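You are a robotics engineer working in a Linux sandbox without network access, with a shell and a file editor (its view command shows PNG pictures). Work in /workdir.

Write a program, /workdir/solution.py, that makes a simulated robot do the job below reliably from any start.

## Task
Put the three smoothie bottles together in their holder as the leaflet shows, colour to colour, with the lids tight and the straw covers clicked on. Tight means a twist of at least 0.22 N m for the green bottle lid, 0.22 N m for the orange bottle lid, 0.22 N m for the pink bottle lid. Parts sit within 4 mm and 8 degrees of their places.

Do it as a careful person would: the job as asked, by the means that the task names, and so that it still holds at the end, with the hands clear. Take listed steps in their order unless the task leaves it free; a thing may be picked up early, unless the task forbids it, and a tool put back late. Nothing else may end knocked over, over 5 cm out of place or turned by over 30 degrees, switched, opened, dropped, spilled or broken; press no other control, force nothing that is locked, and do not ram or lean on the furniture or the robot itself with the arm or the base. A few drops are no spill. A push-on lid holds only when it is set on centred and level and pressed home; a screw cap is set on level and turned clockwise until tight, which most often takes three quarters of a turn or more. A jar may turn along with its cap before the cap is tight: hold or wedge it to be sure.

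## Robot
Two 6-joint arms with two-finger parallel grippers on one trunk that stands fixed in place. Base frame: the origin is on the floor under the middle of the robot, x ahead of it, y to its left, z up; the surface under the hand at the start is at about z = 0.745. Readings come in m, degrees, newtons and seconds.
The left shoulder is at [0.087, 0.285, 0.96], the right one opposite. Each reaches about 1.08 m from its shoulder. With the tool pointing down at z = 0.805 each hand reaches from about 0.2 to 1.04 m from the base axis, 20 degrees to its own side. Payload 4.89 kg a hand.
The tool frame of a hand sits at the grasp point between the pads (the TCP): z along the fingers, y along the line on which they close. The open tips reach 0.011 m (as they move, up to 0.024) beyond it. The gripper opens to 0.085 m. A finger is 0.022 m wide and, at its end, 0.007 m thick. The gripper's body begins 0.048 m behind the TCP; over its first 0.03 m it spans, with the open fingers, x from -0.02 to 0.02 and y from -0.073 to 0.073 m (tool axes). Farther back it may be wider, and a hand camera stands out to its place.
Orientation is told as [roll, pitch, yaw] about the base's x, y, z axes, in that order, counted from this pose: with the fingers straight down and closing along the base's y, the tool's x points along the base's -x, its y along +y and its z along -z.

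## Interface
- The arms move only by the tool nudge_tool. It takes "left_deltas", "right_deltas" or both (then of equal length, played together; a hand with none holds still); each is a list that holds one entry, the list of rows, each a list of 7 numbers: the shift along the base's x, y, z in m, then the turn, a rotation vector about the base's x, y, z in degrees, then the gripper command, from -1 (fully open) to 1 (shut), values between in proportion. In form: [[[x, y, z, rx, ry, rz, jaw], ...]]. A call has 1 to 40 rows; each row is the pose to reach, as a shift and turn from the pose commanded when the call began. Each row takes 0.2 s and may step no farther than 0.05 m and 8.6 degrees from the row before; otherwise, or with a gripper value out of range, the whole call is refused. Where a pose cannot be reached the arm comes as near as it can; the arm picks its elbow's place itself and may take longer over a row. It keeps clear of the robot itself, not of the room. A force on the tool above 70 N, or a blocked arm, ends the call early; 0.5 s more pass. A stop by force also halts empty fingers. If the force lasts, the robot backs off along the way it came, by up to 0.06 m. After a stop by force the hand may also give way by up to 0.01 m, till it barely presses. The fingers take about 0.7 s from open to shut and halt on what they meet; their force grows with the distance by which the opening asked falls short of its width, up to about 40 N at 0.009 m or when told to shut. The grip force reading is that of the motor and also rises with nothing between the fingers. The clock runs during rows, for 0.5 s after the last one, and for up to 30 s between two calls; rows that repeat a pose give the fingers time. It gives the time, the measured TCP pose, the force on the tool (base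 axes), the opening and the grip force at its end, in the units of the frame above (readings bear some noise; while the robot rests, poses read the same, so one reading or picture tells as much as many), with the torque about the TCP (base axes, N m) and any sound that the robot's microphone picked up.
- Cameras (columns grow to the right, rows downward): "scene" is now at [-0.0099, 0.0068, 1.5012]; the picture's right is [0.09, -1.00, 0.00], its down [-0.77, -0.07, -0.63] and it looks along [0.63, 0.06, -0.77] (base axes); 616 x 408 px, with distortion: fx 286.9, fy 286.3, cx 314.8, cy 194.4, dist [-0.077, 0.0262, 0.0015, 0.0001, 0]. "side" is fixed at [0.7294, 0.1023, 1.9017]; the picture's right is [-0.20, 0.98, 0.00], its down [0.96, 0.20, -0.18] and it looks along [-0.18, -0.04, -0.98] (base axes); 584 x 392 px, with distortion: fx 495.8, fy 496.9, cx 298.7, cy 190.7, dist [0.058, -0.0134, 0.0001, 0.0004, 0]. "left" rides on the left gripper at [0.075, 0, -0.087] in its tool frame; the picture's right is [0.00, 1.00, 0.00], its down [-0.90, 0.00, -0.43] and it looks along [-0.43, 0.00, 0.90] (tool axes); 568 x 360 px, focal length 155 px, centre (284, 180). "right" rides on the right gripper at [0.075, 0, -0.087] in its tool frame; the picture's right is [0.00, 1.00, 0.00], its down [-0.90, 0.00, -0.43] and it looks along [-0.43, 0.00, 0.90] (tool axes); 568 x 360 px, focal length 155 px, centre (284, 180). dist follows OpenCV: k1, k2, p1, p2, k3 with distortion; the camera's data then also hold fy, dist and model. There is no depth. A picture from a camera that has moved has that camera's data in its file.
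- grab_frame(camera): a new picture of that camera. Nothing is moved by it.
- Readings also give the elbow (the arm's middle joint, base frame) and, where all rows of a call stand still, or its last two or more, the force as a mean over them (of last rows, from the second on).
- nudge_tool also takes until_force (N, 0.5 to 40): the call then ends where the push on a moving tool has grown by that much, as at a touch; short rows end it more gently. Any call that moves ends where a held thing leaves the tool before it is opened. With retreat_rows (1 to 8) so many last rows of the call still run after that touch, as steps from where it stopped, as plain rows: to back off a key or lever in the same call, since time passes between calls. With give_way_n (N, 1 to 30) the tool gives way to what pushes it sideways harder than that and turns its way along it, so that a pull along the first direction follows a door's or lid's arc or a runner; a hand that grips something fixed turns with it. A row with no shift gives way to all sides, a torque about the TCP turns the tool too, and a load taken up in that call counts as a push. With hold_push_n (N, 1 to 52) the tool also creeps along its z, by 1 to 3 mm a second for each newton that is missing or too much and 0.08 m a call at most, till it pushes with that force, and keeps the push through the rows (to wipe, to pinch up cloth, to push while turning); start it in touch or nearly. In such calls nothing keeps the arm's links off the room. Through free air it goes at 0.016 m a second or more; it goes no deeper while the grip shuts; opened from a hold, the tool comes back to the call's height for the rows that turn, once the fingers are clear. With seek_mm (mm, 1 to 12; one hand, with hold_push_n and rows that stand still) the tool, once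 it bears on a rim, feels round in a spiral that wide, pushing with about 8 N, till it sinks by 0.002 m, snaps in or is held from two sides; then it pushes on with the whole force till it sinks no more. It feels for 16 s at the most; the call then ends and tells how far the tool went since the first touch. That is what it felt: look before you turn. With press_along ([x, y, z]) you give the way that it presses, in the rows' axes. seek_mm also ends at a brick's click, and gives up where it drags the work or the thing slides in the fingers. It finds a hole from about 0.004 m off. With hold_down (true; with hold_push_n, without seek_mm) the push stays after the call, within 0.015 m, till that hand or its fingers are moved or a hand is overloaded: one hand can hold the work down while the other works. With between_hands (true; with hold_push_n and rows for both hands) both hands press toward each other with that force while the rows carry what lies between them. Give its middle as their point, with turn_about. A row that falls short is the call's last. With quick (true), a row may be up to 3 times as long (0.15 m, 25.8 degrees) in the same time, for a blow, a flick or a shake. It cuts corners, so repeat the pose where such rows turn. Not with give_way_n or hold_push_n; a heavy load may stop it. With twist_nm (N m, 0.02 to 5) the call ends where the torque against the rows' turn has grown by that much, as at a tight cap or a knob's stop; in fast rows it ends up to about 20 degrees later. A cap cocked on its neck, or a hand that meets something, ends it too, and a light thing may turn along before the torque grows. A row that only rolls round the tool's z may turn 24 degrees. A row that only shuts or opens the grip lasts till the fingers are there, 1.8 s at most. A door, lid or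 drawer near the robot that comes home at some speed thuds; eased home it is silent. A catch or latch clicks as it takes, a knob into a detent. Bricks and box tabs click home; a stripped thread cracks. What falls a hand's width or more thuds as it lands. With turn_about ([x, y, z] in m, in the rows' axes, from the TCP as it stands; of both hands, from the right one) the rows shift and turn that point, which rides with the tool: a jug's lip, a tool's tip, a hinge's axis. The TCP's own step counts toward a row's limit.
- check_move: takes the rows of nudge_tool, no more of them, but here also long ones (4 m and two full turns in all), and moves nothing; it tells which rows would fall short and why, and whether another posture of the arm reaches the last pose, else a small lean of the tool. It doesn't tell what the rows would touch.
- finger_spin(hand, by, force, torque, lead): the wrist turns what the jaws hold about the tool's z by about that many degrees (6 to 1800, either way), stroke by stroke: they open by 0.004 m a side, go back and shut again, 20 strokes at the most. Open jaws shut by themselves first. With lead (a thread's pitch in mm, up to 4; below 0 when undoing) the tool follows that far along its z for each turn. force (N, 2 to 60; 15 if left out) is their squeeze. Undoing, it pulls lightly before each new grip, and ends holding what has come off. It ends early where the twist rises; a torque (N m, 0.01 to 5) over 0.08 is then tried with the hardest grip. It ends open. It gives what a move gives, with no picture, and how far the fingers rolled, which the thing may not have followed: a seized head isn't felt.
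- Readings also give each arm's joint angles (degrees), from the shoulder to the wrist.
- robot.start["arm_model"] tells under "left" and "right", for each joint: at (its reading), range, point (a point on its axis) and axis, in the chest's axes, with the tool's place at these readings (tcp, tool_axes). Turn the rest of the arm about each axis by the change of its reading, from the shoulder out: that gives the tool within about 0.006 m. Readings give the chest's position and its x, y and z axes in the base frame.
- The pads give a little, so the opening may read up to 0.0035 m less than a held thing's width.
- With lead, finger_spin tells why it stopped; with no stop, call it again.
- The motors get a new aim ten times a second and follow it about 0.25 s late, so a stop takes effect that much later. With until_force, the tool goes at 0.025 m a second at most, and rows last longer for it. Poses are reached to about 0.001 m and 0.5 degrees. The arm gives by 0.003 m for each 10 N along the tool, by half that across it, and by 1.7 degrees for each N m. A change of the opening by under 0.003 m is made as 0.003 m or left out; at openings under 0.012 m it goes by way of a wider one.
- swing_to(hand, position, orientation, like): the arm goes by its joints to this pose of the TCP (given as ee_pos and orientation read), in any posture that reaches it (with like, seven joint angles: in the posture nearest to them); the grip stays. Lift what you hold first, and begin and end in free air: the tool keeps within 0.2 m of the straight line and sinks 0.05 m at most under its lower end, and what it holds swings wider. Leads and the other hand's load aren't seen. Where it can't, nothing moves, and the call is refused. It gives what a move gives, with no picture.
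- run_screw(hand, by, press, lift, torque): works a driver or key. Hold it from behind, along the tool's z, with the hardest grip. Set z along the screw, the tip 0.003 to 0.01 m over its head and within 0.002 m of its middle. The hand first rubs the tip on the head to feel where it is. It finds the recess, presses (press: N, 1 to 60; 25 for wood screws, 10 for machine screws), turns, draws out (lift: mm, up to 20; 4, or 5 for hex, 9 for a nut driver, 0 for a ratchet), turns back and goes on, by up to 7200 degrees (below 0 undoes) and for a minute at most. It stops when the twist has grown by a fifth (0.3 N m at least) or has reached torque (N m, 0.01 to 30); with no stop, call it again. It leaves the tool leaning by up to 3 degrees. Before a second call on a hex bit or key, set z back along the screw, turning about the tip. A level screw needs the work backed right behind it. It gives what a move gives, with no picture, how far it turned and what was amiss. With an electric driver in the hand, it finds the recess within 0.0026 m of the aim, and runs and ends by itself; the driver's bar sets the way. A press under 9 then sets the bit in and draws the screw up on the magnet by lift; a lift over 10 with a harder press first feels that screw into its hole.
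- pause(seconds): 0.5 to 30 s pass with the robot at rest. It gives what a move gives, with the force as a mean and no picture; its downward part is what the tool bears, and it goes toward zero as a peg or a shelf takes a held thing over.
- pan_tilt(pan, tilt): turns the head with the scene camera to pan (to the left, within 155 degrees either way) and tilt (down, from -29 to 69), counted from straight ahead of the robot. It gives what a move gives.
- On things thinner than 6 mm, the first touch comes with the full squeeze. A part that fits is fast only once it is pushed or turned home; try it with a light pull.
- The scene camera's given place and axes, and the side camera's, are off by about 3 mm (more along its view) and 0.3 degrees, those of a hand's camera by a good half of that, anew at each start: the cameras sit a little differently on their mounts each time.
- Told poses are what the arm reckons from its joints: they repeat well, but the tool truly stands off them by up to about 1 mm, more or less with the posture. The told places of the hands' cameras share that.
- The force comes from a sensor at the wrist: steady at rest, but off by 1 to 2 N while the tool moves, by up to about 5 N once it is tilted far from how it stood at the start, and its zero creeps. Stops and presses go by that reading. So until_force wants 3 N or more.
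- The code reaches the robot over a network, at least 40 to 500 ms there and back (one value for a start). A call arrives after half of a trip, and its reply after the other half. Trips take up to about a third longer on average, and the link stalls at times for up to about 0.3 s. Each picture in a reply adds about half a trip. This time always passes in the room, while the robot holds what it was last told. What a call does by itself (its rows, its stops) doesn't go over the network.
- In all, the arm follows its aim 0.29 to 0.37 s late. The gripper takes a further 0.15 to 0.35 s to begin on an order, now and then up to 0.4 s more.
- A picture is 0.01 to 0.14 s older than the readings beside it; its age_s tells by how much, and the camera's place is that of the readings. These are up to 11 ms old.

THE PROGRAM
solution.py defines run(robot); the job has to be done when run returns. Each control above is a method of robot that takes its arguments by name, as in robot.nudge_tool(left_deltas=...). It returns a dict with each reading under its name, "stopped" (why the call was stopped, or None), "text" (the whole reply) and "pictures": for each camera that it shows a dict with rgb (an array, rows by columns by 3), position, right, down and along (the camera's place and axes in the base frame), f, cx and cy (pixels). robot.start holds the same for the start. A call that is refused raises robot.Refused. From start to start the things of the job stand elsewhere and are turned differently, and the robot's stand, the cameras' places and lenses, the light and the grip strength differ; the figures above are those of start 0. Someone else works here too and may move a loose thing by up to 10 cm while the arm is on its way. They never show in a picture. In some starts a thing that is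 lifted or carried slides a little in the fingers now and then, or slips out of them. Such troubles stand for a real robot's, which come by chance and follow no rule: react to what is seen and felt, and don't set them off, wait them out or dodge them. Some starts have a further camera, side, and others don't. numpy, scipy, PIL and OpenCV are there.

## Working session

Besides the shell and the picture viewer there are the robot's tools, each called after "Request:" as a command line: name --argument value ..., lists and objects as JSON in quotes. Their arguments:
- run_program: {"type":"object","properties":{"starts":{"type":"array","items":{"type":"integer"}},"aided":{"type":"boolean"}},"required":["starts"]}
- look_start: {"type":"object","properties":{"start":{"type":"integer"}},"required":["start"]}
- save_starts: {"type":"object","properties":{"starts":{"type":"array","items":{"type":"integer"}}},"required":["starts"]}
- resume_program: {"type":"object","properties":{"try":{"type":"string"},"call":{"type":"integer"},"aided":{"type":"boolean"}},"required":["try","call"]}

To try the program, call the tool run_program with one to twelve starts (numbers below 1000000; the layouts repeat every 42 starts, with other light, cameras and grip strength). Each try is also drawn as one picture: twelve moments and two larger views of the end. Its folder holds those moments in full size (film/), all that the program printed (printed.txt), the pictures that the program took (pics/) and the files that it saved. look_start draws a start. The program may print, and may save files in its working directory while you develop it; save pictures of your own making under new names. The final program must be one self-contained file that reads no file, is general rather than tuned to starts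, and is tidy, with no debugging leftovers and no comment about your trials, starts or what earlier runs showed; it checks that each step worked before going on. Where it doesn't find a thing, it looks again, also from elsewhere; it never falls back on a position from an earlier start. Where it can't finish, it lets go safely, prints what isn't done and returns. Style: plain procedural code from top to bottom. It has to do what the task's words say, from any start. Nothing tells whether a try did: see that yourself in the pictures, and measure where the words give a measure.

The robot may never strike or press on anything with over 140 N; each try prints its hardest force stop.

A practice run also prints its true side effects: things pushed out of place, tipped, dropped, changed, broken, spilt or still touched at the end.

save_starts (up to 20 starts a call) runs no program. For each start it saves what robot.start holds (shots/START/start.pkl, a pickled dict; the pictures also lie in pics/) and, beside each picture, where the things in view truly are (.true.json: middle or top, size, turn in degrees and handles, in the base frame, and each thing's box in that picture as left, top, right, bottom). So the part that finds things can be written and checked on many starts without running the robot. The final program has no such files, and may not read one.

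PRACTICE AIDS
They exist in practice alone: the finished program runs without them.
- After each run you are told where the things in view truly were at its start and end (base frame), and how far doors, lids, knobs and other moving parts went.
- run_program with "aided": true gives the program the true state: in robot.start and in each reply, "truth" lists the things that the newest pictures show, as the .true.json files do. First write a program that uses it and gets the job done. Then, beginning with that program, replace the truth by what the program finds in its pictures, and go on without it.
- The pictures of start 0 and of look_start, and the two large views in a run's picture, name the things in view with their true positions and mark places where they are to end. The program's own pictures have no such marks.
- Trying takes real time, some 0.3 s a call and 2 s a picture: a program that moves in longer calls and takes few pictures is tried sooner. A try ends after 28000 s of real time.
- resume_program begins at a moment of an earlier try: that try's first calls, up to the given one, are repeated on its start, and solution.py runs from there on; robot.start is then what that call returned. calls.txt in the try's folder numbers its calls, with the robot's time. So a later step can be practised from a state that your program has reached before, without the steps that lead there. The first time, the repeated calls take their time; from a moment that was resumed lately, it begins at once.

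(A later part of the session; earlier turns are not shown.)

```bash
cd /workdir && cat src/a_head.py src/b_arm.py
```

```text
"""Put three smoothie bottles together in their holder, in the leaflet's order.

Bottles, strainers, lids, straws, covers. Each part is found with the hand cameras
by fitting its shape to several pictures, is stood up first if it lies, and is then
taken from above and fitted. Every step is checked by touch and by sight.
Lengths are in metres and angles in degrees, unless a comment says otherwise.
"""
from functools import lru_cache
from itertools import product
from types import SimpleNamespace as Record

import cv2
import numpy as np
from scipy import ndimage
from scipy.spatial.transform import Rotation

HANDS = ("left", "right")
COLOURS = ("green", "orange", "pink")
KINDS = ("bottle", "strainer", "lid", "straw", "cover")
PAINTED = ("bottle", "lid", "cover")
UP = np.array([0.0, 0.0, 1.0])
TOOL_DOWN = np.diag([-1.0, 1.0, -1.0])
FULL_OPEN = 0.085
TABLE_Z = 0.745

# Each kind of thing as rounded boxes about its middle, in mm:
# middle x, y, z, half size x, y, z, and the radius of the upright edges.
SOLIDS = {
    "bottle": [(0, 0, -12, 27, 27, 50, 8), (0, 0, 50, 22, 22, 12, 22)],
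    "strainer": [(0, 0, -4, 17, 17, 11, 17), (0, 0, 11, 21, 21, 4, 21)],
    "lid": [(0, 0, -5.75, 26, 26, 12.25, 26), (0, 0, 12, 9, 9, 6, 9)],
    "straw": [(0, 0, 0, 4, 4, 84, 4)],
    "cover": [(0, 0, 0, 13.5, 13.5, 22, 13.5)],
    "holder": [(0, 0, 0, 39, 124, 25, 0), (0, 0, 20, 31, 160, 8, 15)],
    "stand": [(0, 0, 0, 21, 83, 22.5, 0)],
    "board": [(0, 0, 0, 160, 380, 6, 0)],
    "leaflet": [(0, 0, z, 96 * (0.59 - z / 265), 210, 22, 0) for z in range(-110, 111, 44)],
    "wall": [(0, 0, 0, 1500, 50, 1500, 0)],
    "mount": [(0, 0, 0, 150, 560, 30, 0)],
}
HEIGHT = {"bottle": 0.124, "strainer": 0.030, "lid": 0.036, "straw": 0.168, "cover": 0.044}
WIDTH = {"bottle": 0.054, "strainer": 0.042, "lid": 0.052, "straw": 0.008, "cover": 0.027}
POCKETS = dict(zip(COLOURS, np.array([(0, 0.085, 0), (0, 0, 0), (0, -0.085, 0)])))
# How high over the table the middle of each part is when it is home, and the faces that it is aimed at.
SEAT = {"bottle": 0.079, "strainer": 0.134, "lid": 0.1475, "straw": 0.105, "cover": 0.176,
        "holder": 0.037, "pocket": 0.062, "neck": 0.141, "flange": 0.149, "straw end": 0.177}
STRAW_PLACES = np.array([(0, y, 0.0615) for y in (0.055, 0, -0.055)])
CAMERA = np.array([0.075, 0.0, -0.087])

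# The arms: first pivot, link lengths and the wrist's offset from the arm's plane.
PIVOT = {"left": np.array([0.06, 0.42, 0.96]), "right": np.array([0.06, -0.42, 0.96])}
SIDE = {"left": 1, "right": -1}
UPPER_ARM, FOREARM, WRIST_OFFSET, WRIST_LINK, TOOL_LENGTH = 0.425, 0.392, 0.134, 0.100, 0.242

state = Record()


class Setback(Exception):
    """A step did not work out."""


# ---------------------------------------------------------------- geometry

def unit(v):
    return v / np.maximum(np.linalg.norm(v, axis=-1, keepdims=True), 1e-12)


def turn(axis, angle):
    return Rotation.from_rotvec(np.asarray(axis, float) * angle, degrees=True).as_matrix()


def turn_vector(R):
    return Rotation.from_matrix(R).as_rotvec(degrees=True)


def angle_between(a, b):
    return float(np.degrees(np.arctan2(np.linalg.norm(np.cross(a, b)), a @ b)))


def level(angle):
    """The level direction with this heading."""
    return np.array([np.cos(np.radians(angle)), np.sin(np.radians(angle)), 0.0])


def heading(v):
    return float(np.degrees(np.arctan2(v[1], v[0])))


def frame(z, y):
    """Axes with the given z and with y as near as can be to the given one."""
    z = unit(z)
    x = unit(np.cross(y, z))
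    return np.column_stack([x, np.cross(z, x), z])


def tool_down(yaw):
    return turn(UP, yaw) @ TOOL_DOWN


def at_height(p, z):
    return np.array([p[0], p[1], z])


def thing(kind, p, R=np.eye(3), colour=None):
    """A thing at a pose. A part that has been fitted gets the colour of its pocket as its home."""
    boxes = np.array(SOLIDS.get(kind, ())) / 1000
    return Record(kind=kind, colour=colour, p=np.array(p, float), R=R, boxes=boxes, home=None)


def moved(t, p, R):
    return Record(**{**vars(t), "p": p, "R": R})


def tilt(t):
    return angle_between(t.R[:, 2], UP)


def distance_to(t, points):
    """Signed distance of points from the surface of a thing."""
    local = (points - t.p) @ t.R
    nearest = np.inf
    for box in t.boxes:
        q = np.abs(local - box[:3]) - box[3:6]
        x, y, z = q[..., 0] + box[6], q[..., 1] + box[6], q[..., 2]
        r = np.hypot(np.maximum(x, 0), np.maximum(y, 0)) + np.minimum(np.maximum(x, y), 0) - box[6]
        d = np.hypot(np.maximum(r, 0), np.maximum(z, 0)) + np.minimum(np.maximum(r, z), 0)
        nearest = np.minimum(nearest, d)
    return nearest


def surface_points(t):
    """Points on the upright faces of a part, in its own axes."""
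    points = []
    for box in t.boxes:
        ring = cross_section(box[3], box[6], 16)
        for z in np.linspace(-box[5], box[5], int(box[5] / 0.006) + 2):
            points.append(np.column_stack([ring, np.full(len(ring), z)]) + box[:3])
    return np.concatenate(points)


def cross_section(half, corner, count):
    """Points round a square with rounded corners, which is a circle if corner equals half."""
    a = np.arange(count) * 2 * np.pi / count
    ray = np.column_stack([np.cos(a), np.sin(a)])
    big, small = np.abs(ray).max(1), np.abs(ray).min(1)
    flat = half - corner
    along = flat * (big + small)
    on_corner = along + np.sqrt(np.maximum(along ** 2 - 2 * flat ** 2 + corner ** 2, 0))
    return ray * np.where(half * small / big <= flat, half / big, on_corner)[:, None]


def lowest_z(t):
    return float((surface_points(t) @ t.R[2]).min() + t.p[2])


def highest_z(t):
    return float((surface_points(t) @ t.R[2]).max() + t.p[2])


# ---------------------------------------------------------------- the arms and the room round them

def tip_reach(opening):
    """How far the finger tips stand beyond the TCP."""
    return np.sqrt(0.057 ** 2 - (opening / 2 - 0.004) ** 2) - 0.033


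def block(xs, ys, zs, radius):
    return np.array([(x, y, z, radius) for x in xs for y in ys for z in zs])


def chain(a, b, count, radius):
    """Spheres from a to b; both may hold many points."""
    s = np.linspace(0, 1, count)[:, None]
    middles = np.asarray(a)[..., None, :] * (1 - s) + np.asarray(b)[..., None, :] * s
    return np.concatenate([middles, np.full(middles.shape[:-1] + (1,), radius)], -1)


def hand_spheres(opening):
    """The gripper with its camera as spheres (x, y, z, radius) in the tool frame."""
    h, tip = opening / 2, tip_reach(opening)
    finger = [block((-0.011, 0, 0.011), (h, h + 0.007), (tip, tip - 0.007), 0),
              block((-0.011, 0, 0.011), (h, h + 0.012), tip - np.array([0.015, 0.025, 0.036]), 0)]
    for x in (-0.006, 0.006):
        finger.append(chain((x, h + 0.018, tip - 0.050), (x, 0.056, tip - 0.100), 5, 0.013))
        finger.append(chain((x, h + 0.011, tip - 0.050), (x, 0.020, -0.085), 4, 0.011))
    finger = np.concatenate(finger)
    return np.concatenate([
        finger, finger * (1, -1, 1, 1),
        block((-0.010, 0.010), (-0.014, 0, 0.014), (-0.059,), 0.011),
        chain((0, 0, -0.105), (0, 0, -0.205), 6, 0.040),
        block((0.055, 0.070, 0.084), (-0.012, 0.012), (-0.087, -0.108), 0.015),
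        block((-0.043,), (-0.012, 0.012), (-0.085, -0.100, -0.116), 0.015)])


def wrist_axes(hand, p, z):
    """The wrist's middle, the arm's forward and sideways directions, and the wrist link's."""
    wrist = p - TOOL_LENGTH * z
    d = wrist - PIVOT[hand]
    span = np.maximum(np.hypot(d[..., 0], d[..., 1]), WRIST_OFFSET)
    a = np.arctan2(d[..., 1], d[..., 0]) + SIDE[hand] * np.arcsin(WRIST_OFFSET / span)
    ahead = np.stack([np.cos(a), np.sin(a), 0 * a], -1)
    across = np.cross(UP, ahead)
    return wrist, ahead, across, unit(np.cross(z, across))


def wrist_roll(hand, p, R):
    """The last joint's angle, counted clockwise as seen from behind the tool."""
    link = wrist_axes(hand, p, R[..., 2])[3]
    return np.degrees(np.arctan2((link * R[..., 1]).sum(-1), -(link * R[..., 0]).sum(-1)))


def rolled_frame(hand, p, z, roll):
    """The tool's axes for a given direction of the fingers and angle of the last joint."""
    link = wrist_axes(hand, p, z)[3]
    a = np.radians(roll)[..., None]
    x = -(link * np.cos(a) + np.cross(z, link) * np.sin(a))
    return np.stack([x, np.cross(z, x), z], -1)


def arm_spheres(hand, p, R):
    """The arm's links as spheres for each tool pose, and whether the arm reaches it easily."""
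    wrist, ahead, across, link = wrist_axes(hand, p, R[..., 2])
    knuckle = wrist - WRIST_LINK * link
    d = knuckle - PIVOT[hand]
    out, rise = (d * ahead).sum(-1), d[..., 2]
    cosine = (out ** 2 + rise ** 2 - UPPER_ARM ** 2 - FOREARM ** 2) / (2 * UPPER_ARM * FOREARM)
    bend = np.arccos(np.clip(cosine, -1, 1))
    lean = np.arctan2(out, rise) - np.arctan2(FOREARM * np.sin(bend), UPPER_ARM + FOREARM * np.cos(bend))
    elbow = PIVOT[hand] + UPPER_ARM * (np.sin(lean)[..., None] * ahead + np.cos(lean)[..., None] * UP)
    forearm_end = knuckle + SIDE[hand] * 0.127 * across
    flex = np.degrees(lean + bend + np.arctan2(link[..., 2], (link * ahead).sum(-1)))
    easy = ((bend > np.radians(20)) & (bend < np.radians(152)) & (flex > -20) & (flex < 250)
            & (out > 0.08) & (np.abs((R[..., 2] * across).sum(-1)) < 0.9)
            & (np.abs(wrist_roll(hand, p, R)) < 171))
    spheres = np.concatenate([
        chain(wrist, wrist - 0.02 * R[..., 2], 2, 0.055),
        chain(wrist, knuckle - 0.02 * link, 4, 0.055),
        chain(knuckle, forearm_end + SIDE[hand] * 0.02 * across, 4, 0.055),
        chain(forearm_end, elbow, 7, 0.058)], -2)
    return spheres, easy


def clearance(hand, path, opening, load=None, skip=()):
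    """The least gap between the room and the arm with its load, along a path of tool poses."""
    p, R = path
    links, easy = arm_spheres(hand, p, R)
    if not easy.all():
        return -1.0
    own = hand_spheres(opening)
    if load is not None:
        points = surface_points(load) @ load.R.T + load.p
        own = np.concatenate([own, np.column_stack([points, np.zeros(len(points))])])
    middles = np.concatenate([(own[:, :3] @ R.swapaxes(1, 2) + p[:, None]).reshape(-1, 3),
                              links[..., :3].reshape(-1, 3)])
    radii = np.concatenate([np.tile(own[:, 3], len(p)), links[..., 3].ravel()])
    gap = min(0.05, (middles[:, 2] - radii).min() - TABLE_Z)
    for t in state.things:
        if gap < -0.002:
            return gap
        if any(t is other for other in skip):
            continue
        extent = np.abs(t.R) @ (np.abs(t.boxes[:, :3]) + t.boxes[:, 3:6]).max(0) + gap
        near = middles[:, 2] - radii < t.p[2] + extent[2]
        for axis in (0, 1):
            near &= np.abs(middles[:, axis] - t.p[axis]) - radii < extent[axis]
        if near.any():
            gap = min(gap, (distance_to(t, middles[near]) - radii[near]).min())
    other = other_hand(hand)
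    q, Q = state.aim[other]
    idle = np.concatenate([arm_spheres(other, q, Q)[0], chain(q, q - 0.2 * Q[:, 2], 4, 0.1)])
    big = radii > 0.012
    between = np.linalg.norm(middles[big, None] - idle[:, :3], axis=-1) - radii[big, None] - idle[:, 3]
    return min(gap, between.min() - 0.02)


def single(p, R):
    return p[None], R[None]


def stretch(hand, start, end, step=0.04):
    """Tool poses along a straight line, in steps that one row may take; the start is left out."""
    (p0, R0), (p1, R1) = start, end
    roll0, roll1 = wrist_roll(hand, p0, R0), wrist_roll(hand, p1, R1)
    count = max(1, int(np.ceil(np.linalg.norm(p1 - p0) / step)))
    while True:
        s = np.linspace(0, 1, count + 1)[:, None]
        p = p0 + s * (p1 - p0)
        R = rolled_frame(hand, p, unit(R0[:, 2] + s * (R1[:, 2] - R0[:, 2])), roll0 + s[:, 0] * (roll1 - roll0))
        widest = np.linalg.norm(turn_vector(R[1:] @ R[:-1].swapaxes(1, 2)), axis=1).max()
        if widest <= 8.0 or count > 200:
            return p[1:], R[1:]
        count = max(count + 1, int(count * widest / 8.0))


def through(hand, poses, step=0.04):
    """The path through several poses, dwelling on each so that no corner is cut."""
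    ps, Rs = [], []
    for start, end in zip(poses, poses[1:]):
        if np.linalg.norm(end[0] - start[0]) > 1e-6 or not np.allclose(end[1], start[1]):
            p, R = stretch(hand, start, end, step)
            ps += [p, p[-1:]]
            Rs += [R, R[-1:]]
    return (np.concatenate(ps), np.concatenate(Rs)) if ps else single(*poses[-1])


def route(hand, start, end, opening, load=None, skip=()):
    """Poses that lead from start to end clear of everything: straight, or else up and over."""
    ends = [clearance(hand, single(*pose), opening, load, skip) for pose in (start, end)]
    if ends[1] < 0:
        return None

    def clear(a, b, wanted):
        return clearance(hand, stretch(hand, a, b, 0.015), opening, load, skip) >= wanted

    wanted = 0.018 if load is None else 0.028
    if np.linalg.norm(end[0] - start[0]) < 0.25 and clear(start, end, 0.018):
        return [start, end]
    middle = np.array([0.45, (start[0][1] + end[0][1]) / 2, 0])
    for detour in (False, True):
        for z in np.arange(min(start[0][2], end[0][2]), 1.19, 0.025):
            above = [(at_height(p, max(p[2], z)), R) for p, R in (start, end)]
            if detour:
                roll = (wrist_roll(hand, *start) + wrist_roll(hand, *end)) / 2
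                above.insert(1, (at_height(middle, z), rolled_frame(hand, middle, -UP, roll)))
            if (all(clear(a, b, wanted) for a, b in zip(above, above[1:]))
                    and (ends[0] < 0 or clear(start, above[0], min(ends[0], 0.006) - 0.003))
                    and clear(above[-1], end, min(ends[1], 0.006) - 0.003)):
                return [start, *above, end]
    return None


# ---------------------------------------------------------------- moving

def other_hand(hand):
    return HANDS[1 - HANDS.index(hand)]


def reading(hand, name):
    return state.reply[f"{hand}_{name}"]


def tool_pose(hand):
    R = Rotation.from_euler("xyz", reading(hand, "orientation"), degrees=True).as_matrix()
    return np.array(reading(hand, "ee_pos")), R @ TOOL_DOWN


def send(hand, rows, **options):
    """One call of nudge_tool; rows hold the shift and the turn. Tells whether it was stopped."""
    jaw = float(np.clip(1 - 2 * state.jaw[hand] / FULL_OPEN, -1, 1))
    rows = [[*map(float, row), jaw] for row in rows]
    try:
        state.reply = state.robot.nudge_tool(**{f"{hand}_deltas": [rows]}, **options)
    except state.robot.Refused as refusal:
        raise Setback(f"a move was refused: {refusal}")
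    state.clicked |= any(line.startswith("heard") and ("snap" in line or "click" in line)
                         for line in state.reply["text"].splitlines())
    return bool(state.reply["stopped"])


def follow(hand, path, **options):
    """Run along a path of tool poses. Tells whether the arm was stopped on the way."""
    p, R = path
    while len(p):
        p0, R0 = state.aim[hand]
        turns = turn_vector(R @ R0.T)
        steps = np.linalg.norm(np.diff(turns, axis=0), axis=1)
        count = min(40, 1 + int(np.argmax(np.append(steps > 8.5, True))))
        stopped = send(hand, np.column_stack([p - p0, turns])[:count], **options)
        q, Q = tool_pose(hand)
        miss, twist = q - p[count - 1], turn_vector(Q @ R[count - 1].T)
        if stopped or "hold_push_n" in options:
            state.aim[hand] = q, Q
            return stopped
        if np.linalg.norm(miss) > 0.004 or np.linalg.norm(twist) > 3:
            state.aim[hand] = q, Q
            raise Setback(f"the {hand} arm fell short of a pose")
        state.aim[hand] = p[count - 1] + 0.3 * miss, turn(twist, 0.3) @ R[count - 1]
        p, R = p[count:], R[count:]
    return False


def go_straight(hand, p, R=None, step=0.04, **options):
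    end = p, state.aim[hand][1] if R is None else R
    return follow(hand, through(hand, [state.aim[hand], end], step), **options)


def way_to(hand, p, R):
    load = state.load[hand]
    return route(hand, state.aim[hand], (p, R), load.width if load else state.jaw[hand], load)


def travel(hand, p, R):
    """Go to a pose through free air, with whatever the hand holds."""
    poses = way_to(hand, p, R)
    if poses is None:
        raise Setback(f"the {hand} arm has no free way")
    if follow(hand, through(hand, poses)):
        raise Setback(f"the {hand} arm was stopped on its way")


def set_jaws(hand, opening):
    state.jaw[hand] = opening
    send(hand, [np.zeros(6)])


def park(hand):
    """Take an arm out of the other's way."""
    spot = np.array([0.42, SIDE[hand] * 0.52, 1.10])
    if np.linalg.norm(state.aim[hand][0] - spot) > 0.02:
        roll = np.clip(wrist_roll(hand, *state.aim[hand]), -90, 90)
        travel(hand, spot, rolled_frame(hand, spot, -UP, roll))


def wake(robot):
    state.robot, state.reply = robot, robot.start
    state.aim = {hand: tool_pose(hand) for hand in HANDS}
    state.jaw = {hand: FULL_OPEN for hand in HANDS}
    state.load = {hand: None for hand in HANDS}
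    state.things = [thing("mount", (0.02, 0, 0.78))]
    state.camera_shift = {hand: np.zeros(3) for hand in HANDS}
    state.table = (0.4, -0.6), (0.9, 0.6)
    state.wood = {hand: np.array([0.35, 0.45]) for hand in HANDS}
    state.doubted, state.searches, state.strictness = [], 0, 1.0
    state.lost = state.clicked = False
```

```bash
cd /workdir && cat src/e_work.py | sed -n 1,330p
```

```text
# ---------------------------------------------------------------- planning grasps

# Where a part is gripped: the point on its axis, and how far the finger tips go beyond that point.
GRIP = {"bottle": (0.012, 0.010), "strainer": (0.011, 0.006), "lid": (-0.005, 0.006),
        "straw": (0.064, 0.006), "cover": (0.002, 0.005)}
LYING = {"bottle": 90, "strainer": 79, "lid": 90, "straw": 90, "cover": 90}  # the lean of a part on its side
ROOM = 0.0025  # the least gap between the hand and anything else


def grasp_at(t, point, beyond, z, y, width):
    """A tool pose with the finger tips so far beyond a point, and the part in the tool's axes."""
    R = frame(z, y)
    p = point + (beyond - tip_reach(width)) * z
    load = moved(t, R.T @ (t.p - p), R.T @ t.R)
    load.width = width
    return Record(p=p, R=R, load=load, narrowest=width, worth=0)


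def side_grasps(t, pitches, shifts=(0,)):
    """Grasps across a part's axis, with the fingers pitched from that axis and shifted along it."""
    axis = t.R[:, 2]
    if t.kind == "bottle":
        closings = [y for y in t.R.T[:2] if abs(y[2]) < 0.4]
    elif abs(axis[2]) > 0.99:
        closings = [unit(np.cross(axis, level(a))) for a in range(0, 180, 15)]
    else:
        swings = (0, -30, 30, -60, 60, 90) if abs(axis[2]) > 0.8 else (0, -15, 15)
        closings = [turn(axis, a) @ unit(np.cross(UP, axis)) for a in swings]
    along, beyond = GRIP[t.kind]
    for y in closings:
        upper = np.cross(y, axis) * (1 if np.cross(y, axis)[2] >= 0 else -1)
        for pitch in np.radians(pitches):
            z = -axis * np.cos(pitch) - upper * np.sin(pitch)
            for shift in shifts if z[2] < -0.45 else ():
                for side in (1, -1):
                    yield grasp_at(t, t.p + (along + shift) * axis, beyond, z, side * y, WIDTH[t.kind])


def end_grasps(t):
    """Grasps of a short part that lies: on its two ends or askew, and off its middle if need be."""
    if HEIGHT[t.kind] > 0.06 or abs(t.R[2, 2]) > 0.4:
        return
    for skew, lean, offset, beyond, side in product(
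            (0, 20, -20, 40, -40, 60, -60), (0, 20, -20, 40, -40), (0, 0.005, -0.005), (0.004, -0.002), (1, -1)):
        y = turn(UP, skew) @ t.R[:, 2]
        width = np.abs(level(skew)[:2]) @ (HEIGHT[t.kind], WIDTH[t.kind])
        point = t.p + offset * np.cross(UP, y)
        grasp = grasp_at(t, point, beyond, -turn(y, lean) @ frame(y, UP)[:, 1], side * y, width)
        grasp.narrowest = min(HEIGHT[t.kind], WIDTH[t.kind])
        grasp.worth = 0.5 * beyond - 0.3 * abs(offset) - 1e-4 * abs(skew)
        yield grasp


def righting(t):
    """The lean to which a part is turned next on its way to standing, and the grasps for that."""
    lean = tilt(t)
    if lean < 45:
        return 0, side_grasps(t, (0, 15, -15, 30, -30))
    if lean < 115:
        return 0, side_grasps(t, lean - np.array([30, 38, 45, 52, 60]))
    return 30 if lean < 155 else LYING[t.kind], side_grasps(t, lean - np.array([40, 50, 58]))


def with_room(hand, t, grasps):
    """Those of the grasps that the hand has room for, each with its opening and its worth."""
    for grasp in grasps:
        p, R, width = grasp.p, grasp.R, grasp.load.width
        shut = clearance(hand, single(p, R), width, skip=[t])
        for spare in (0.016, 0.008) if shut >= ROOM else ():
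            way_in = stretch(hand, (p + 0.07 * UP, R), (p, R), 0.01)
            gap = min(shut, clearance(hand, way_in, width + spare, skip=[t]))
            if gap >= ROOM and clearance(hand, way_in, width + spare) > 0.002:
                slant = angle_between(R[:, 2], -UP) + angle_between(grasp.load.R[:, 2], -UP)
                roll = abs(wrist_roll(hand, p, R) - wrist_roll(hand, *state.aim[hand]))
                grasp.opening = width + spare
                grasp.hover = p + (0.05 if t.kind == "bottle" else 0.035) * UP
                grasp.worth += min(gap, 0.008) + 0.3 * spare - 0.01 * abs(R[2, 1]) - 5e-5 * slant - 1e-5 * roll
                yield grasp
                break


def best_grasps(hand, t, grasps):
    """The few best grasps that the hand can get to."""
    ranked = sorted(with_room(hand, t, grasps), key=lambda grasp: -grasp.worth)
    return (grasp for grasp in ranked[:8] if route(hand, state.aim[hand], (grasp.hover, grasp.R), grasp.opening))


def holding_pose(load, p, R):
    """The tool's pose that brings what it holds to this pose."""
    tool = R @ load.R.T
    return p - tool @ load.p, tool


def leaning(R, lean):
    """The nearest turn of a part at which its axis leans so much."""
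    axis = R[:, 2]
    return turn(unit(np.cross(UP, axis)), lean - angle_between(axis, UP)) @ R


def free_spots(t):
    """Level places for a part on the board or the table, with room round them, the handiest first."""
    board = state.board
    points = corners(np.arange(-0.08, 0.15, 0.02), np.arange(-0.52, 0.53, 0.02), (0,))
    edge = np.abs((np.abs(points[:, :2]) - board.boxes[0, 3:5]).max(1))
    points = points[edge > WIDTH[t.kind] / 2 + 0.015] + board.p + 0.03 * UP
    others = [other for other in state.things if other is not board and other is not t]
    room = np.min([distance_to(other, points) for other in others], 0) - WIDTH[t.kind] / 2
    room = np.minimum(room, distance_to(state.holder, points) - 0.05)
    worth = np.minimum(room, 0.07) - 0.15 * np.linalg.norm((points - t.p)[:, :2], axis=1)
    spots = []
    for i in np.argsort(-worth):
        if room[i] > 0.025 and len(spots) < 8 and all(np.linalg.norm(points[i] - spot) > 0.05 for spot in spots):
            spots.append(points[i])
    return spots


def leads_on(hand, t, placed):
    """Whether the hand would have room to go on with a part, if it were placed so."""
    things = state.things
    state.things = [other for other in things if other is not t] + [placed]
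    grasps = side_grasps(placed, (0,)) if tilt(placed) < 45 else righting(placed)[1]
    possible = any(grasp.worth > 0.002 for grasp in best_grasps(hand, placed, grasps))
    state.things = things
    return possible


def resting_pose(hand, t, load, start, lean):
    """A tool pose that sets a load down with this lean, where the work on it can go on."""
    R = leaning(start[1] @ load.R, lean)
    wide = load.width + 0.016
    for spot in free_spots(t):
        if abs(lean - tilt(t)) < 20 < lean and np.linalg.norm((spot - t.p)[:2]) < 0.06:
            continue
        places = [rested(moved(load, spot, turn(UP, yaw) @ R)) for yaw in range(0, 360, 20)]
        poses = [(*holding_pose(load, placed.p, placed.R), placed) for placed in places]
        poses.sort(key=lambda pose: angle_between(pose[1][:, 2], start[1][:, 2]) + 0.3 * abs(wrist_roll(hand, *pose[:2])))
        for p, tool, placed in poses:
            way_down = stretch(hand, (p + 0.10 * UP, tool), (p + 0.012 * UP, tool), 0.02)
            if (clearance(hand, single(p, tool), load.width, skip=[t]) > 0.004
                    and clearance(hand, way_down, wide, skip=[t]) > 0.015
                    and clearance(hand, single(p + 0.02 * UP, tool), wide, load, [t]) > 0.015
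                    and leads_on(hand, t, placed)
                    and route(hand, start, (p + 0.025 * UP, tool), load.width, load, [t])):
                return p, tool
    return None


def plan_shift(hand, t):
    """A grasp and a resting pose that stand a part up, or else bring it to where that can be done."""
    options = [righting(t)]
    if tilt(t) > 45:
        lean = LYING[t.kind] if tilt(t) < 115 else tilt(t)
        shifts = {"bottle": (0, -0.03, -0.055), "cover": (0, 0.01, -0.01)}.get(t.kind, (0,))
        options += [(lean, side_grasps(t, tilt(t) + np.array([-20, 0, 20, 40]), shifts)), (lean, end_grasps(t))]
    for lean, grasps in options:
        for grasp in best_grasps(hand, t, grasps):
            rest = resting_pose(hand, t, grasp.load, (grasp.p + 0.02 * UP, grasp.R), lean)
            if rest:
                return grasp, rest
    return None


def seat_turn(hand, load, colour):
    """The best turn at which the hand can bring its load to its seat."""
    seat = seated(load.kind, colour)
    stack = [t for t in state.things if np.linalg.norm((t.p - seat.p)[:2]) < 0.02 and t is not state.holder]
    found = []
    for yaw in (90, -90, 0, 180) if load.kind == "bottle" else range(0, 360, 15):
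        R = turn(UP, yaw) @ seat.R
        p, tool = holding_pose(load, seat.p, R)
        gap = clearance(hand, single(p, tool), load.width + 0.014, skip=stack)
        high = p + (HEIGHT[load.kind] + 0.03) * UP
        if gap > ROOM and clearance(hand, single(high - tool[:, 0] * CAMERA[0], tool), 0.03, skip=stack) > ROOM:
            roll = wrist_roll(hand, p, tool)
            awkward = abs(roll + 135) if load.kind == "lid" else 0.1 * abs(roll - wrist_roll(hand, *state.aim[hand]))
            found.append((min(gap, 0.015) - 0.0001 * awkward, R))
    return max(found, key=lambda item: item[0])[1] if found else None


def plan_fit(hand, t, colour):
    """A grasp from above with which a standing part can be fitted."""
    grasps = best_grasps(hand, t, side_grasps(t, (0,))) if tilt(t) < 8 else ()
    return next((grasp for grasp in grasps if seat_turn(hand, grasp.load, colour) is not None), None)


def hemmed_in(t):
    """Whether the parts that are fitted before it will leave no room to take this one."""
    things = state.things
    earlier = KINDS[:KINDS.index(t.kind)]
    stacks = [seated(kind, colour) for kind in (*earlier, t.kind) for colour in COLOURS]
    for stack in stacks:
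        stack.boxes = stack.boxes + (0, 0, 0, 0.006, 0.006, 0.006, 0)
    state.things = [other for other in things if other.kind not in earlier] + stacks
    free = any(plan_shift(hand, t) for hand in HANDS)
    state.things = things
    return not free


# ---------------------------------------------------------------- taking and setting down

def feel_down(hand, depth, slow=((0, 1),)):
    """Go down until something is touched, slowly over the given stretches. Tells whether it was."""
    p, R = state.aim[hand]
    steps = [0.0]
    while steps[-1] < depth:
        near = any(low - 0.004 <= steps[-1] <= high for low, high in slow)
        steps.append(min(depth, steps[-1] + (0.002 if near else 0.005)))
    return follow(hand, (p - np.outer(steps[1:], UP), np.array([R] * (len(steps) - 1))), until_force=4)


def rise(hand, height):
    if go_straight(hand, state.aim[hand][0] + height * UP):
        raise Setback(f"the {hand} hand was stopped while it rose")


def held_thing(hand):
    p, R = tool_pose(hand)
    load = state.load[hand]
    return moved(load, p + R @ load.p, R @ load.R)


def seen_in_hand(hand, view):
    """The held part as the view shows it, in the tool's axes."""
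    t = held_thing(hand)
    p, R = view.tool
    fit = refine(t, [view], (0.003, 0, 0), (0, 4, 0), axes=frame(t.p - view.p, R[:, 1]))
    return moved(fit, R.T @ (fit.p - p), R.T @ fit.R)


def gripping(hand, width):
    return abs(reading(hand, "opening") - width + 0.001) < 0.0035


def check_grip(hand):
    load = state.load[hand]
    if not gripping(hand, load.width):
        raise Setback(f"the {load.kind} has slipped")


def check_load(hand, view):
    """Make sure that the held part sits in the fingers as it did when it was gripped."""
    check_grip(hand)
    if state.load[hand].kind == "straw":
        return
    then, now = state.first_seen, seen_in_hand(hand, view)
    slide = np.linalg.norm(now.p - then.p + MARK[now.kind] * (now.R[:, 2] - then.R[:, 2]))
    swing = angle_between(now.R[:, 2], then.R[:, 2])
    note("in hand", now.kind, round(slide * 1000, 1), round(swing, 1), round(now.share, 2))
    if max(slide / 0.0023, swing / 6) * state.strictness ** 2 > 1:
        raise Setback(f"the {now.kind} has slid in the fingers")


def grip(hand, t, grasp):
    """Close the fingers on a part, after a last look whether it is still there."""
    way_down = stretch(hand, (grasp.hover + 0.1 * UP, grasp.R), (grasp.hover, grasp.R), 0.01)
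    roomy = clearance(hand, way_down, FULL_OPEN) > 0.008 and way_to(hand, grasp.hover, grasp.R)
    state.jaw[hand] = FULL_OPEN if roomy else grasp.opening
    travel(hand, grasp.hover, grasp.R)
    fit = refine(t, [take_view(hand)], (0.003, 0.003, 0), 0, 8)
    note("before grasp", t.kind, (fit.p - t.p).round(4) * 1000, round(fit.share, 2), "lean", round(angle_between(grasp.R[:, 2], -UP)), grasp.opening)
    if plainness(fit) < 0.5 or np.linalg.norm(fit.p - t.p) * state.strictness > 0.007:
        raise Setback(f"the {t.kind} has moved")
    set_jaws(hand, grasp.opening)
    if feel_down(hand, grasp.hover[2] - grasp.p[2], ()) and tool_pose(hand)[0][2] > grasp.p[2] + 0.002:
        raise Setback(f"the fingers met something on their way to the {t.kind}")
    set_jaws(hand, 0)
    note("gripped", t.kind, reading(hand, "opening"), reading(hand, "grasp_force"), reading(hand, "ft_force"))
    width = np.clip(reading(hand, "opening") + 0.001, grasp.narrowest, grasp.load.width)
    if not gripping(hand, width):
        set_jaws(hand, grasp.opening)
        raise Setback(f"the fingers did not get the {t.kind}")
    p, R = tool_pose(hand)
    offset = R.T @ (t.p - p)
    offset[1] = grasp.load.p[1]
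    slant = turn((0, 1, 0), turn_vector(R.T @ grasp.R)[1])
    state.load[hand] = moved(grasp.load, offset, slant @ grasp.load.R)
    state.load[hand].width = width
    forget(t)


def take(hand, t, grasp):
    """Grip a part and lift it clear."""
    grip(hand, t, grasp)
    state.first_seen = seen_in_hand(hand, take_view(hand))
    rise(hand, 0.07 if t.kind == "straw" else 0.02)
    check_grip(hand)


def let_go(hand):
    """Open the fingers and draw them up, clear of the part. Gives the part as it was left."""
    t = held_thing(hand)
    state.load[hand] = None
    state.things.append(t)
    set_jaws(hand, t.width + 0.014)
    rise(hand, max(highest_z(t) + 0.04 - state.aim[hand][0][2], 0.03))
    set_jaws(hand, FULL_OPEN)
    return t


def set_down(hand, p, R):
    """Bring the held part to a resting pose, feel for the table and leave it there."""
    travel(hand, p + 0.025 * UP, R)
    feel_down(hand, 0.037, ((0.015, 1),))
    if reading(hand, "opening") < 0.003:
        raise Setback(f"the {state.load[hand].kind} has slipped")
    note("set down", round((tool_pose(hand)[0][2] - p[2]) * 1000, 1))
    t = let_go(hand)
    t.p = rested(t).p


def put_away(hand):
    """Set down whatever the hand still holds, and bring the hand into free air."""
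    load = state.load[hand]
    if load and reading(hand, "opening") < 0.003:
        note("LOST", load.kind, held_thing(hand).p.round(3))
        state.load[hand], state.lost = None, True
    elif load:
        t = held_thing(hand)
        rests = (resting_pose(hand, t, load, state.aim[hand], lean) for lean in (0, LYING[t.kind]))
        rest = next(filter(None, rests), None)
        if not rest:
            raise Setback(f"there is no place to set the {t.kind} down")
        set_down(hand, *rest)
    if clearance(hand, single(*state.aim[hand]), state.jaw[hand]) < 0.015:
        rise(hand, 0.06)
    state.jaw[hand] = FULL_OPEN


# ---------------------------------------------------------------- fitting
```

```bash
cd /workdir && cat src/e_work.py | sed -n 330,620p
```

```text
# How high over the table the rim is that a part goes into or over.
ENTRY = {"bottle": 0.062, "strainer": 0.141, "lid": 0.149, "straw": 0.166, "cover": 0.189}
# How far over its seat a part may be when a light push takes it no farther.
SLACK = {"bottle": 0.006, "strainer": 0.009, "lid": 0.011, "straw": 0.012, "cover": 0.008}
# Where a part is tried, in mm along the tool's x and y, one after the other.
PECKS = [(0, 0), (1.5, 0), (-1.5, 0), (0, 1.4), (0, -1.4), (3, 0), (-3, 0), (1.5, 1.5), (-1.5, -1.5),
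         (1.5, -1.5), (-1.5, 1.5), (4.5, 0), (-4.5, 0), (0, 2.8), (0, -2.8)]
THREAD = 550  # how far a lid turns from set on to tight
PITCH = 0.004
TIGHT = 0.35  # N m


def aim(hand, colour):
    """Look at the seat from straight above. Gives its middle and the turn for the held part."""
    load = state.load[hand]
    for _ in range(3):
        R = seat_turn(hand, load, colour)
        if R is None:
            raise Setback(f"the {hand} hand has no room at the {colour} pocket")
        face = seated(top_face(colour), colour)
        travel(hand, *overhead_pose(hand, at_height(face.p, TABLE_Z + ENTRY[load.kind]), R @ load.R.T))
        view = take_view(hand)
        check_load(hand, view)
        if follow_holder([view], False):
            fit = refine(seated(face.kind, colour), [view], (0.002, 0.002, 0), (0, 0, face.kind == "pocket"))
            note("aim", load.kind, fit.p.round(4), round(fit.share, 2), ((fit.p - face.p) * 1000).round(1), round(heading(fit.R[:, 0]) - heading(face.R[:, 0]), 1))
            if plainness(fit) > 1 and np.linalg.norm(fit.p - face.p) < 0.006:
                return fit.p, fit.R @ face.R.T @ R
        spots = state.holder.p + corners((0.07,), (-0.06, 0.06), (0,))
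        follow_holder([view] + [view for spot in spots for view in look_from_above(hand, spot, 0)], True)
    raise Setback(f"the seat for the {load.kind} is not to be seen")


def bring_over(hand, p, R):
    """Bring the held part's lower end to a point, and make good what the arm is off by."""
    load = state.load[hand]
    half = HEIGHT[load.kind] / 2
    go_straight(hand, *holding_pose(load, p + half * UP, R))
    for _ in range(2):
        t = held_thing(hand)
        miss = (p - t.p + half * t.R[:, 2]) * (1, 1, 0)
        if np.linalg.norm(miss) < 0.0005:
            return
        go_straight(hand, state.aim[hand][0] + 0.7 * miss)


def lower_in(hand, middle, R):
    """Lower the held part into its seat, trying round about if it meets a rim."""
    load = state.load[hand]
    start = at_height(middle, TABLE_Z + ENTRY[load.kind] + 0.006)
    seat_z = TABLE_Z + SEAT[load.kind]
    travel(hand, *holding_pose(load, start + (HEIGHT[load.kind] / 2 + 0.018) * UP, R))
    check_load(hand, take_view(hand))
    for x, y in PECKS:
        bring_over(hand, start + R @ load.R.T @ (x, y, 0) * (0.001, 0.001, 0), R)
        check_grip(hand)
        depth = held_thing(hand).p[2] - seat_z
        touched = feel_down(hand, depth + 0.004, ((0, 0.011), (depth - SLACK[load.kind], 1)))
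        check_grip(hand)
        over = held_thing(hand).p[2] - seat_z
        note("lowered", load.kind, (x, y), touched, round(over * 1000, 1), reading(hand, "ft_force"))
        if over < SLACK[load.kind]:
            return
        rise(hand, depth - over)
    raise Setback(f"the {load.kind} does not go in")


def press(hand, force, angles, **options):
    """Press down while the tool rolls clockwise through these angles, then ease off.

    Gives whether the twist stopped it, and how far it rolled.
    """
    axis = state.aim[hand][1][:, 2]
    before = wrist_roll(hand, *tool_pose(hand))
    send(hand, [(0, 0, 0, *(axis * a)) for a in angles], hold_push_n=force, **options)
    tight = "torque" in str(state.reply["stopped"])
    note("press", force, tight, round(wrist_roll(hand, *tool_pose(hand)) - before), round(held_thing(hand).p[2], 4), reading(hand, "ft_force"), reading(hand, "ft_torque"))
    if reading(hand, "ft_force")[2] > 4:
        send(hand, [(0, 0, 0.0003 * reading(hand, "ft_force")[2], 0, 0, 0)])
    state.aim[hand] = tool_pose(hand)
    return tight, wrist_roll(hand, *state.aim[hand]) - before


def grip_anew(hand, middle, turned, roll):
    """Let go of a lid that has been turned so far, roll the wrist to a new angle and grip it again."""
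    load = state.load[hand]
    set_jaws(hand, load.width + 0.010)
    state.aim[hand] = tool_pose(hand)
    height = TABLE_Z + SEAT["lid"] + max(THREAD - turned, 0) / 360 * PITCH
    p = at_height(middle, height + GRIP["lid"][0] - GRIP["lid"][1] + tip_reach(load.width))
    now = wrist_roll(hand, *state.aim[hand])
    R = rolled_frame(hand, p, -UP, now)
    go_straight(hand, p, R)
    angles = np.linspace(0, np.clip(roll - now, -240, 240), 13)[1:]
    p, R = state.aim[hand]
    send(hand, [(0, 0, 0, *(R[:, 2] * a)) for a in angles])
    state.aim[hand] = p, turn(R[:, 2], angles[-1]) @ R
    set_jaws(hand, 0)
    load.p, load.R = np.array([0, 0, p[2] - height]), TOOL_DOWN
    check_grip(hand)


def screw_on(hand, middle):
    """Turn the lid down stroke by stroke, then tighten it while pressing the holder on to the board."""
    turned = 0
    for _ in range(8):
        if wrist_roll(hand, *state.aim[hand]) > 90:
            grip_anew(hand, middle, turned, -140)
        stroke = min(240, 140 - wrist_roll(hand, *state.aim[hand]))
        stopped, angle = press(hand, 12, np.linspace(0, stroke, int(stroke / 12) + 2), twist_nm=0.15)
        turned += angle
        if stopped:
            tight, angle = press(hand, 20, [0, 0, 0, *range(2, 20, 2)], twist_nm=TIGHT)
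            turned += angle
            if tight and turned > 200:
                return
            if tight:
                raise Setback("the lid is cocked")
    raise Setback("the lid finds no thread")


def click_on(hand):
    """Press the cover home, till it is heard to click."""
    for force in (25, 45):
        press(hand, force, [0] * 10)
        if state.clicked:
            return
    raise Setback("the cover does not click")


def mark_fitted(kind, colour):
    t = seated(kind, colour)
    t.home = colour
    state.things.append(t)


def look_at_seat(hand, kind, colour):
    """Look from all round whether a part is on its seat, and note it if it is."""
    face = seated(FACE[kind], colour)
    views = views_round(hand, face)
    if not views:
        raise Setback(f"the {colour} pocket can't be seen from two sides")
    follow_holder(views, True)
    face = seated(FACE[kind], colour)
    fit = refine(face, views, 0.003, 0 if kind == "straw" else 4)
    note("at seat", kind, ((fit.p - face.p) * 1000).round(1), round(tilt(fit), 1), round(fit.share, 2))
    return plainness(fit) > 1 and np.linalg.norm(fit.p - face.p) < 0.0045 and tilt(fit) < 8


def finish(hand, colour, middle):
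    """Fasten the held part on its seat, let go, and make sure by sight that it stays there."""
    kind = state.load[hand].kind
    try:
        if kind == "lid":
            screw_on(hand, middle)
        if kind == "cover":
            click_on(hand)
    finally:
        t = let_go(hand)
    forget(t)
    mark_fitted(kind, colour)
    face = seated(FACE[kind], colour)
    fit = refine(moved(face, at_height(middle, face.p[2]), face.R), [take_view(hand)], (0.003, 0.003, 0), 0)
    note("seated", kind, ((fit.p - middle)[:2] * 1000).round(1), round(fit.share, 2))
    if plainness(fit) < 1 or np.linalg.norm((fit.p - middle)[:2]) > 0.004:
        if not look_at_seat(hand, kind, colour):
            state.things[-1].home = None
            raise Setback(f"the {kind} does not sit in its place")


def on_seat(t, colour):
    miss = t.p - seated(t.kind, colour).p
    return np.linalg.norm(miss[:2]) < 0.005 and -0.004 < miss[2] < SLACK[t.kind] and tilt(t) < 8


def next_step(t, colour):
    """Fit a part if it can be taken from above, or else bring it nearer to that."""
    for hand in HANDS if 2 * t.p[1] + state.holder.p[1] > 0 else HANDS[::-1]:
        park(other_hand(hand))
        if not study(hand, t):
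            continue
        if colour and on_seat(t, colour) and t.kind not in ("lid", "cover"):
            forget(t)
            return mark_fitted(t.kind, colour)
        state.clicked = False
        grasp = plan_fit(hand, t, colour) if colour else None
        if grasp and on_seat(t, colour):
            grip(hand, t, grasp)
            return finish(hand, colour, t.p)
        if grasp:
            take(hand, t, grasp)
            middle, R = aim(hand, colour)
            lower_in(hand, middle, R)
            return finish(hand, colour, middle)
        plan = plan_shift(hand, t)
        if plan:
            take(hand, t, plan[0])
            return set_down(hand, *plan[1])
    raise Setback(f"there is no room to take the {t.kind}")


# ---------------------------------------------------------------- the job

def survey():
    find_holder()
    views = overview(0, 0)
    find_furniture(views)
    find_parts(views, missing())


def search_again(kind, colour):
    """Look over the table anew, from other places, and at the seat of the part whose turn it is."""
    count = state.searches = state.searches + 1
    views = overview((0, 70, -70)[count % 3], (0.04, -0.04)[count % 2])
    follow_holder(views, True)
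    keep_track(views, loose())
    find_parts(views, missing(), state.doubted if count % 3 else ())
    state.lost = False
    t = seated(kind, colour)
    if (kind, t.colour) in missing():
        hand = HANDS[int(t.p[1] < 0)]
        park(other_hand(hand))
        if not look_at_seat(hand, kind, colour):
            raise Setback(f"a {kind} is not to be found")
        state.things.append(t)
        t.home = None if kind in ("lid", "cover") else colour


def advance(kind, colour):
    """Do the next thing that brings a part of this kind to the pocket of this colour."""
    seat = seated(kind, colour)
    if state.lost or not loose(kind, colour):
        search_again(kind, colour)
    else:
        next_step(min(loose(kind, colour), key=lambda t: np.linalg.norm(t.p - seat.p)), colour)


def attempt(step, *arguments):
    """Try a step from a clean start. Tells whether it went through."""
    try:
        for hand in HANDS:
            put_away(hand)
        step(*arguments)
        return True
    except Setback as setback:
        note("SETBACK", step.__name__, *[a for a in arguments if isinstance(a, str)], setback, "|", state.reply["stopped"])
        return False


def assemble(kind):
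    """Fit the three parts of one kind, turning to the one that has given least trouble."""
    before = KINDS[:KINDS.index(kind)]
    trouble = {colour: 0 for colour in COLOURS if all(fitted(other, colour) for other in before)}
    while trouble:
        colour = min(trouble, key=lambda name: trouble[name] // 3)
        state.strictness = max(1 - 0.08 * trouble[colour], 0.6)
        trouble[colour] += 0.4 if attempt(advance, kind, colour) else 1
        if fitted(kind, colour) or trouble[colour] > 9:
            del trouble[colour]
    state.strictness = 1.0


def make_room(kind):
    """Take the parts for later steps away from where they would be hemmed in."""
    for t in loose():
        if (t.kind in KINDS[KINDS.index(kind) + 1:] and t.kind != "straw" and any(t is other for other in state.things)
                and distance_to(state.holder, t.p) < 0.15 and hemmed_in(t)):
            note("hemmed in", t.kind, t.colour)
            attempt(next_step, t, None)


def run(robot):
    wake(robot)
    if not any(attempt(survey) for _ in range(2)):
        print("Nothing is done: the holder was not found.")
        return
    for hand in HANDS[::-1]:
        any(attempt(calibrate, hand) for _ in range(3))
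    for kind in KINDS:
        make_room(kind)
        assemble(kind)
    for hand in HANDS:
        attempt(park, hand)
    for kind in KINDS:
        for colour in COLOURS:
            if not fitted(kind, colour):
                print(f"Not done: the {kind} at the {colour} pocket.")
```

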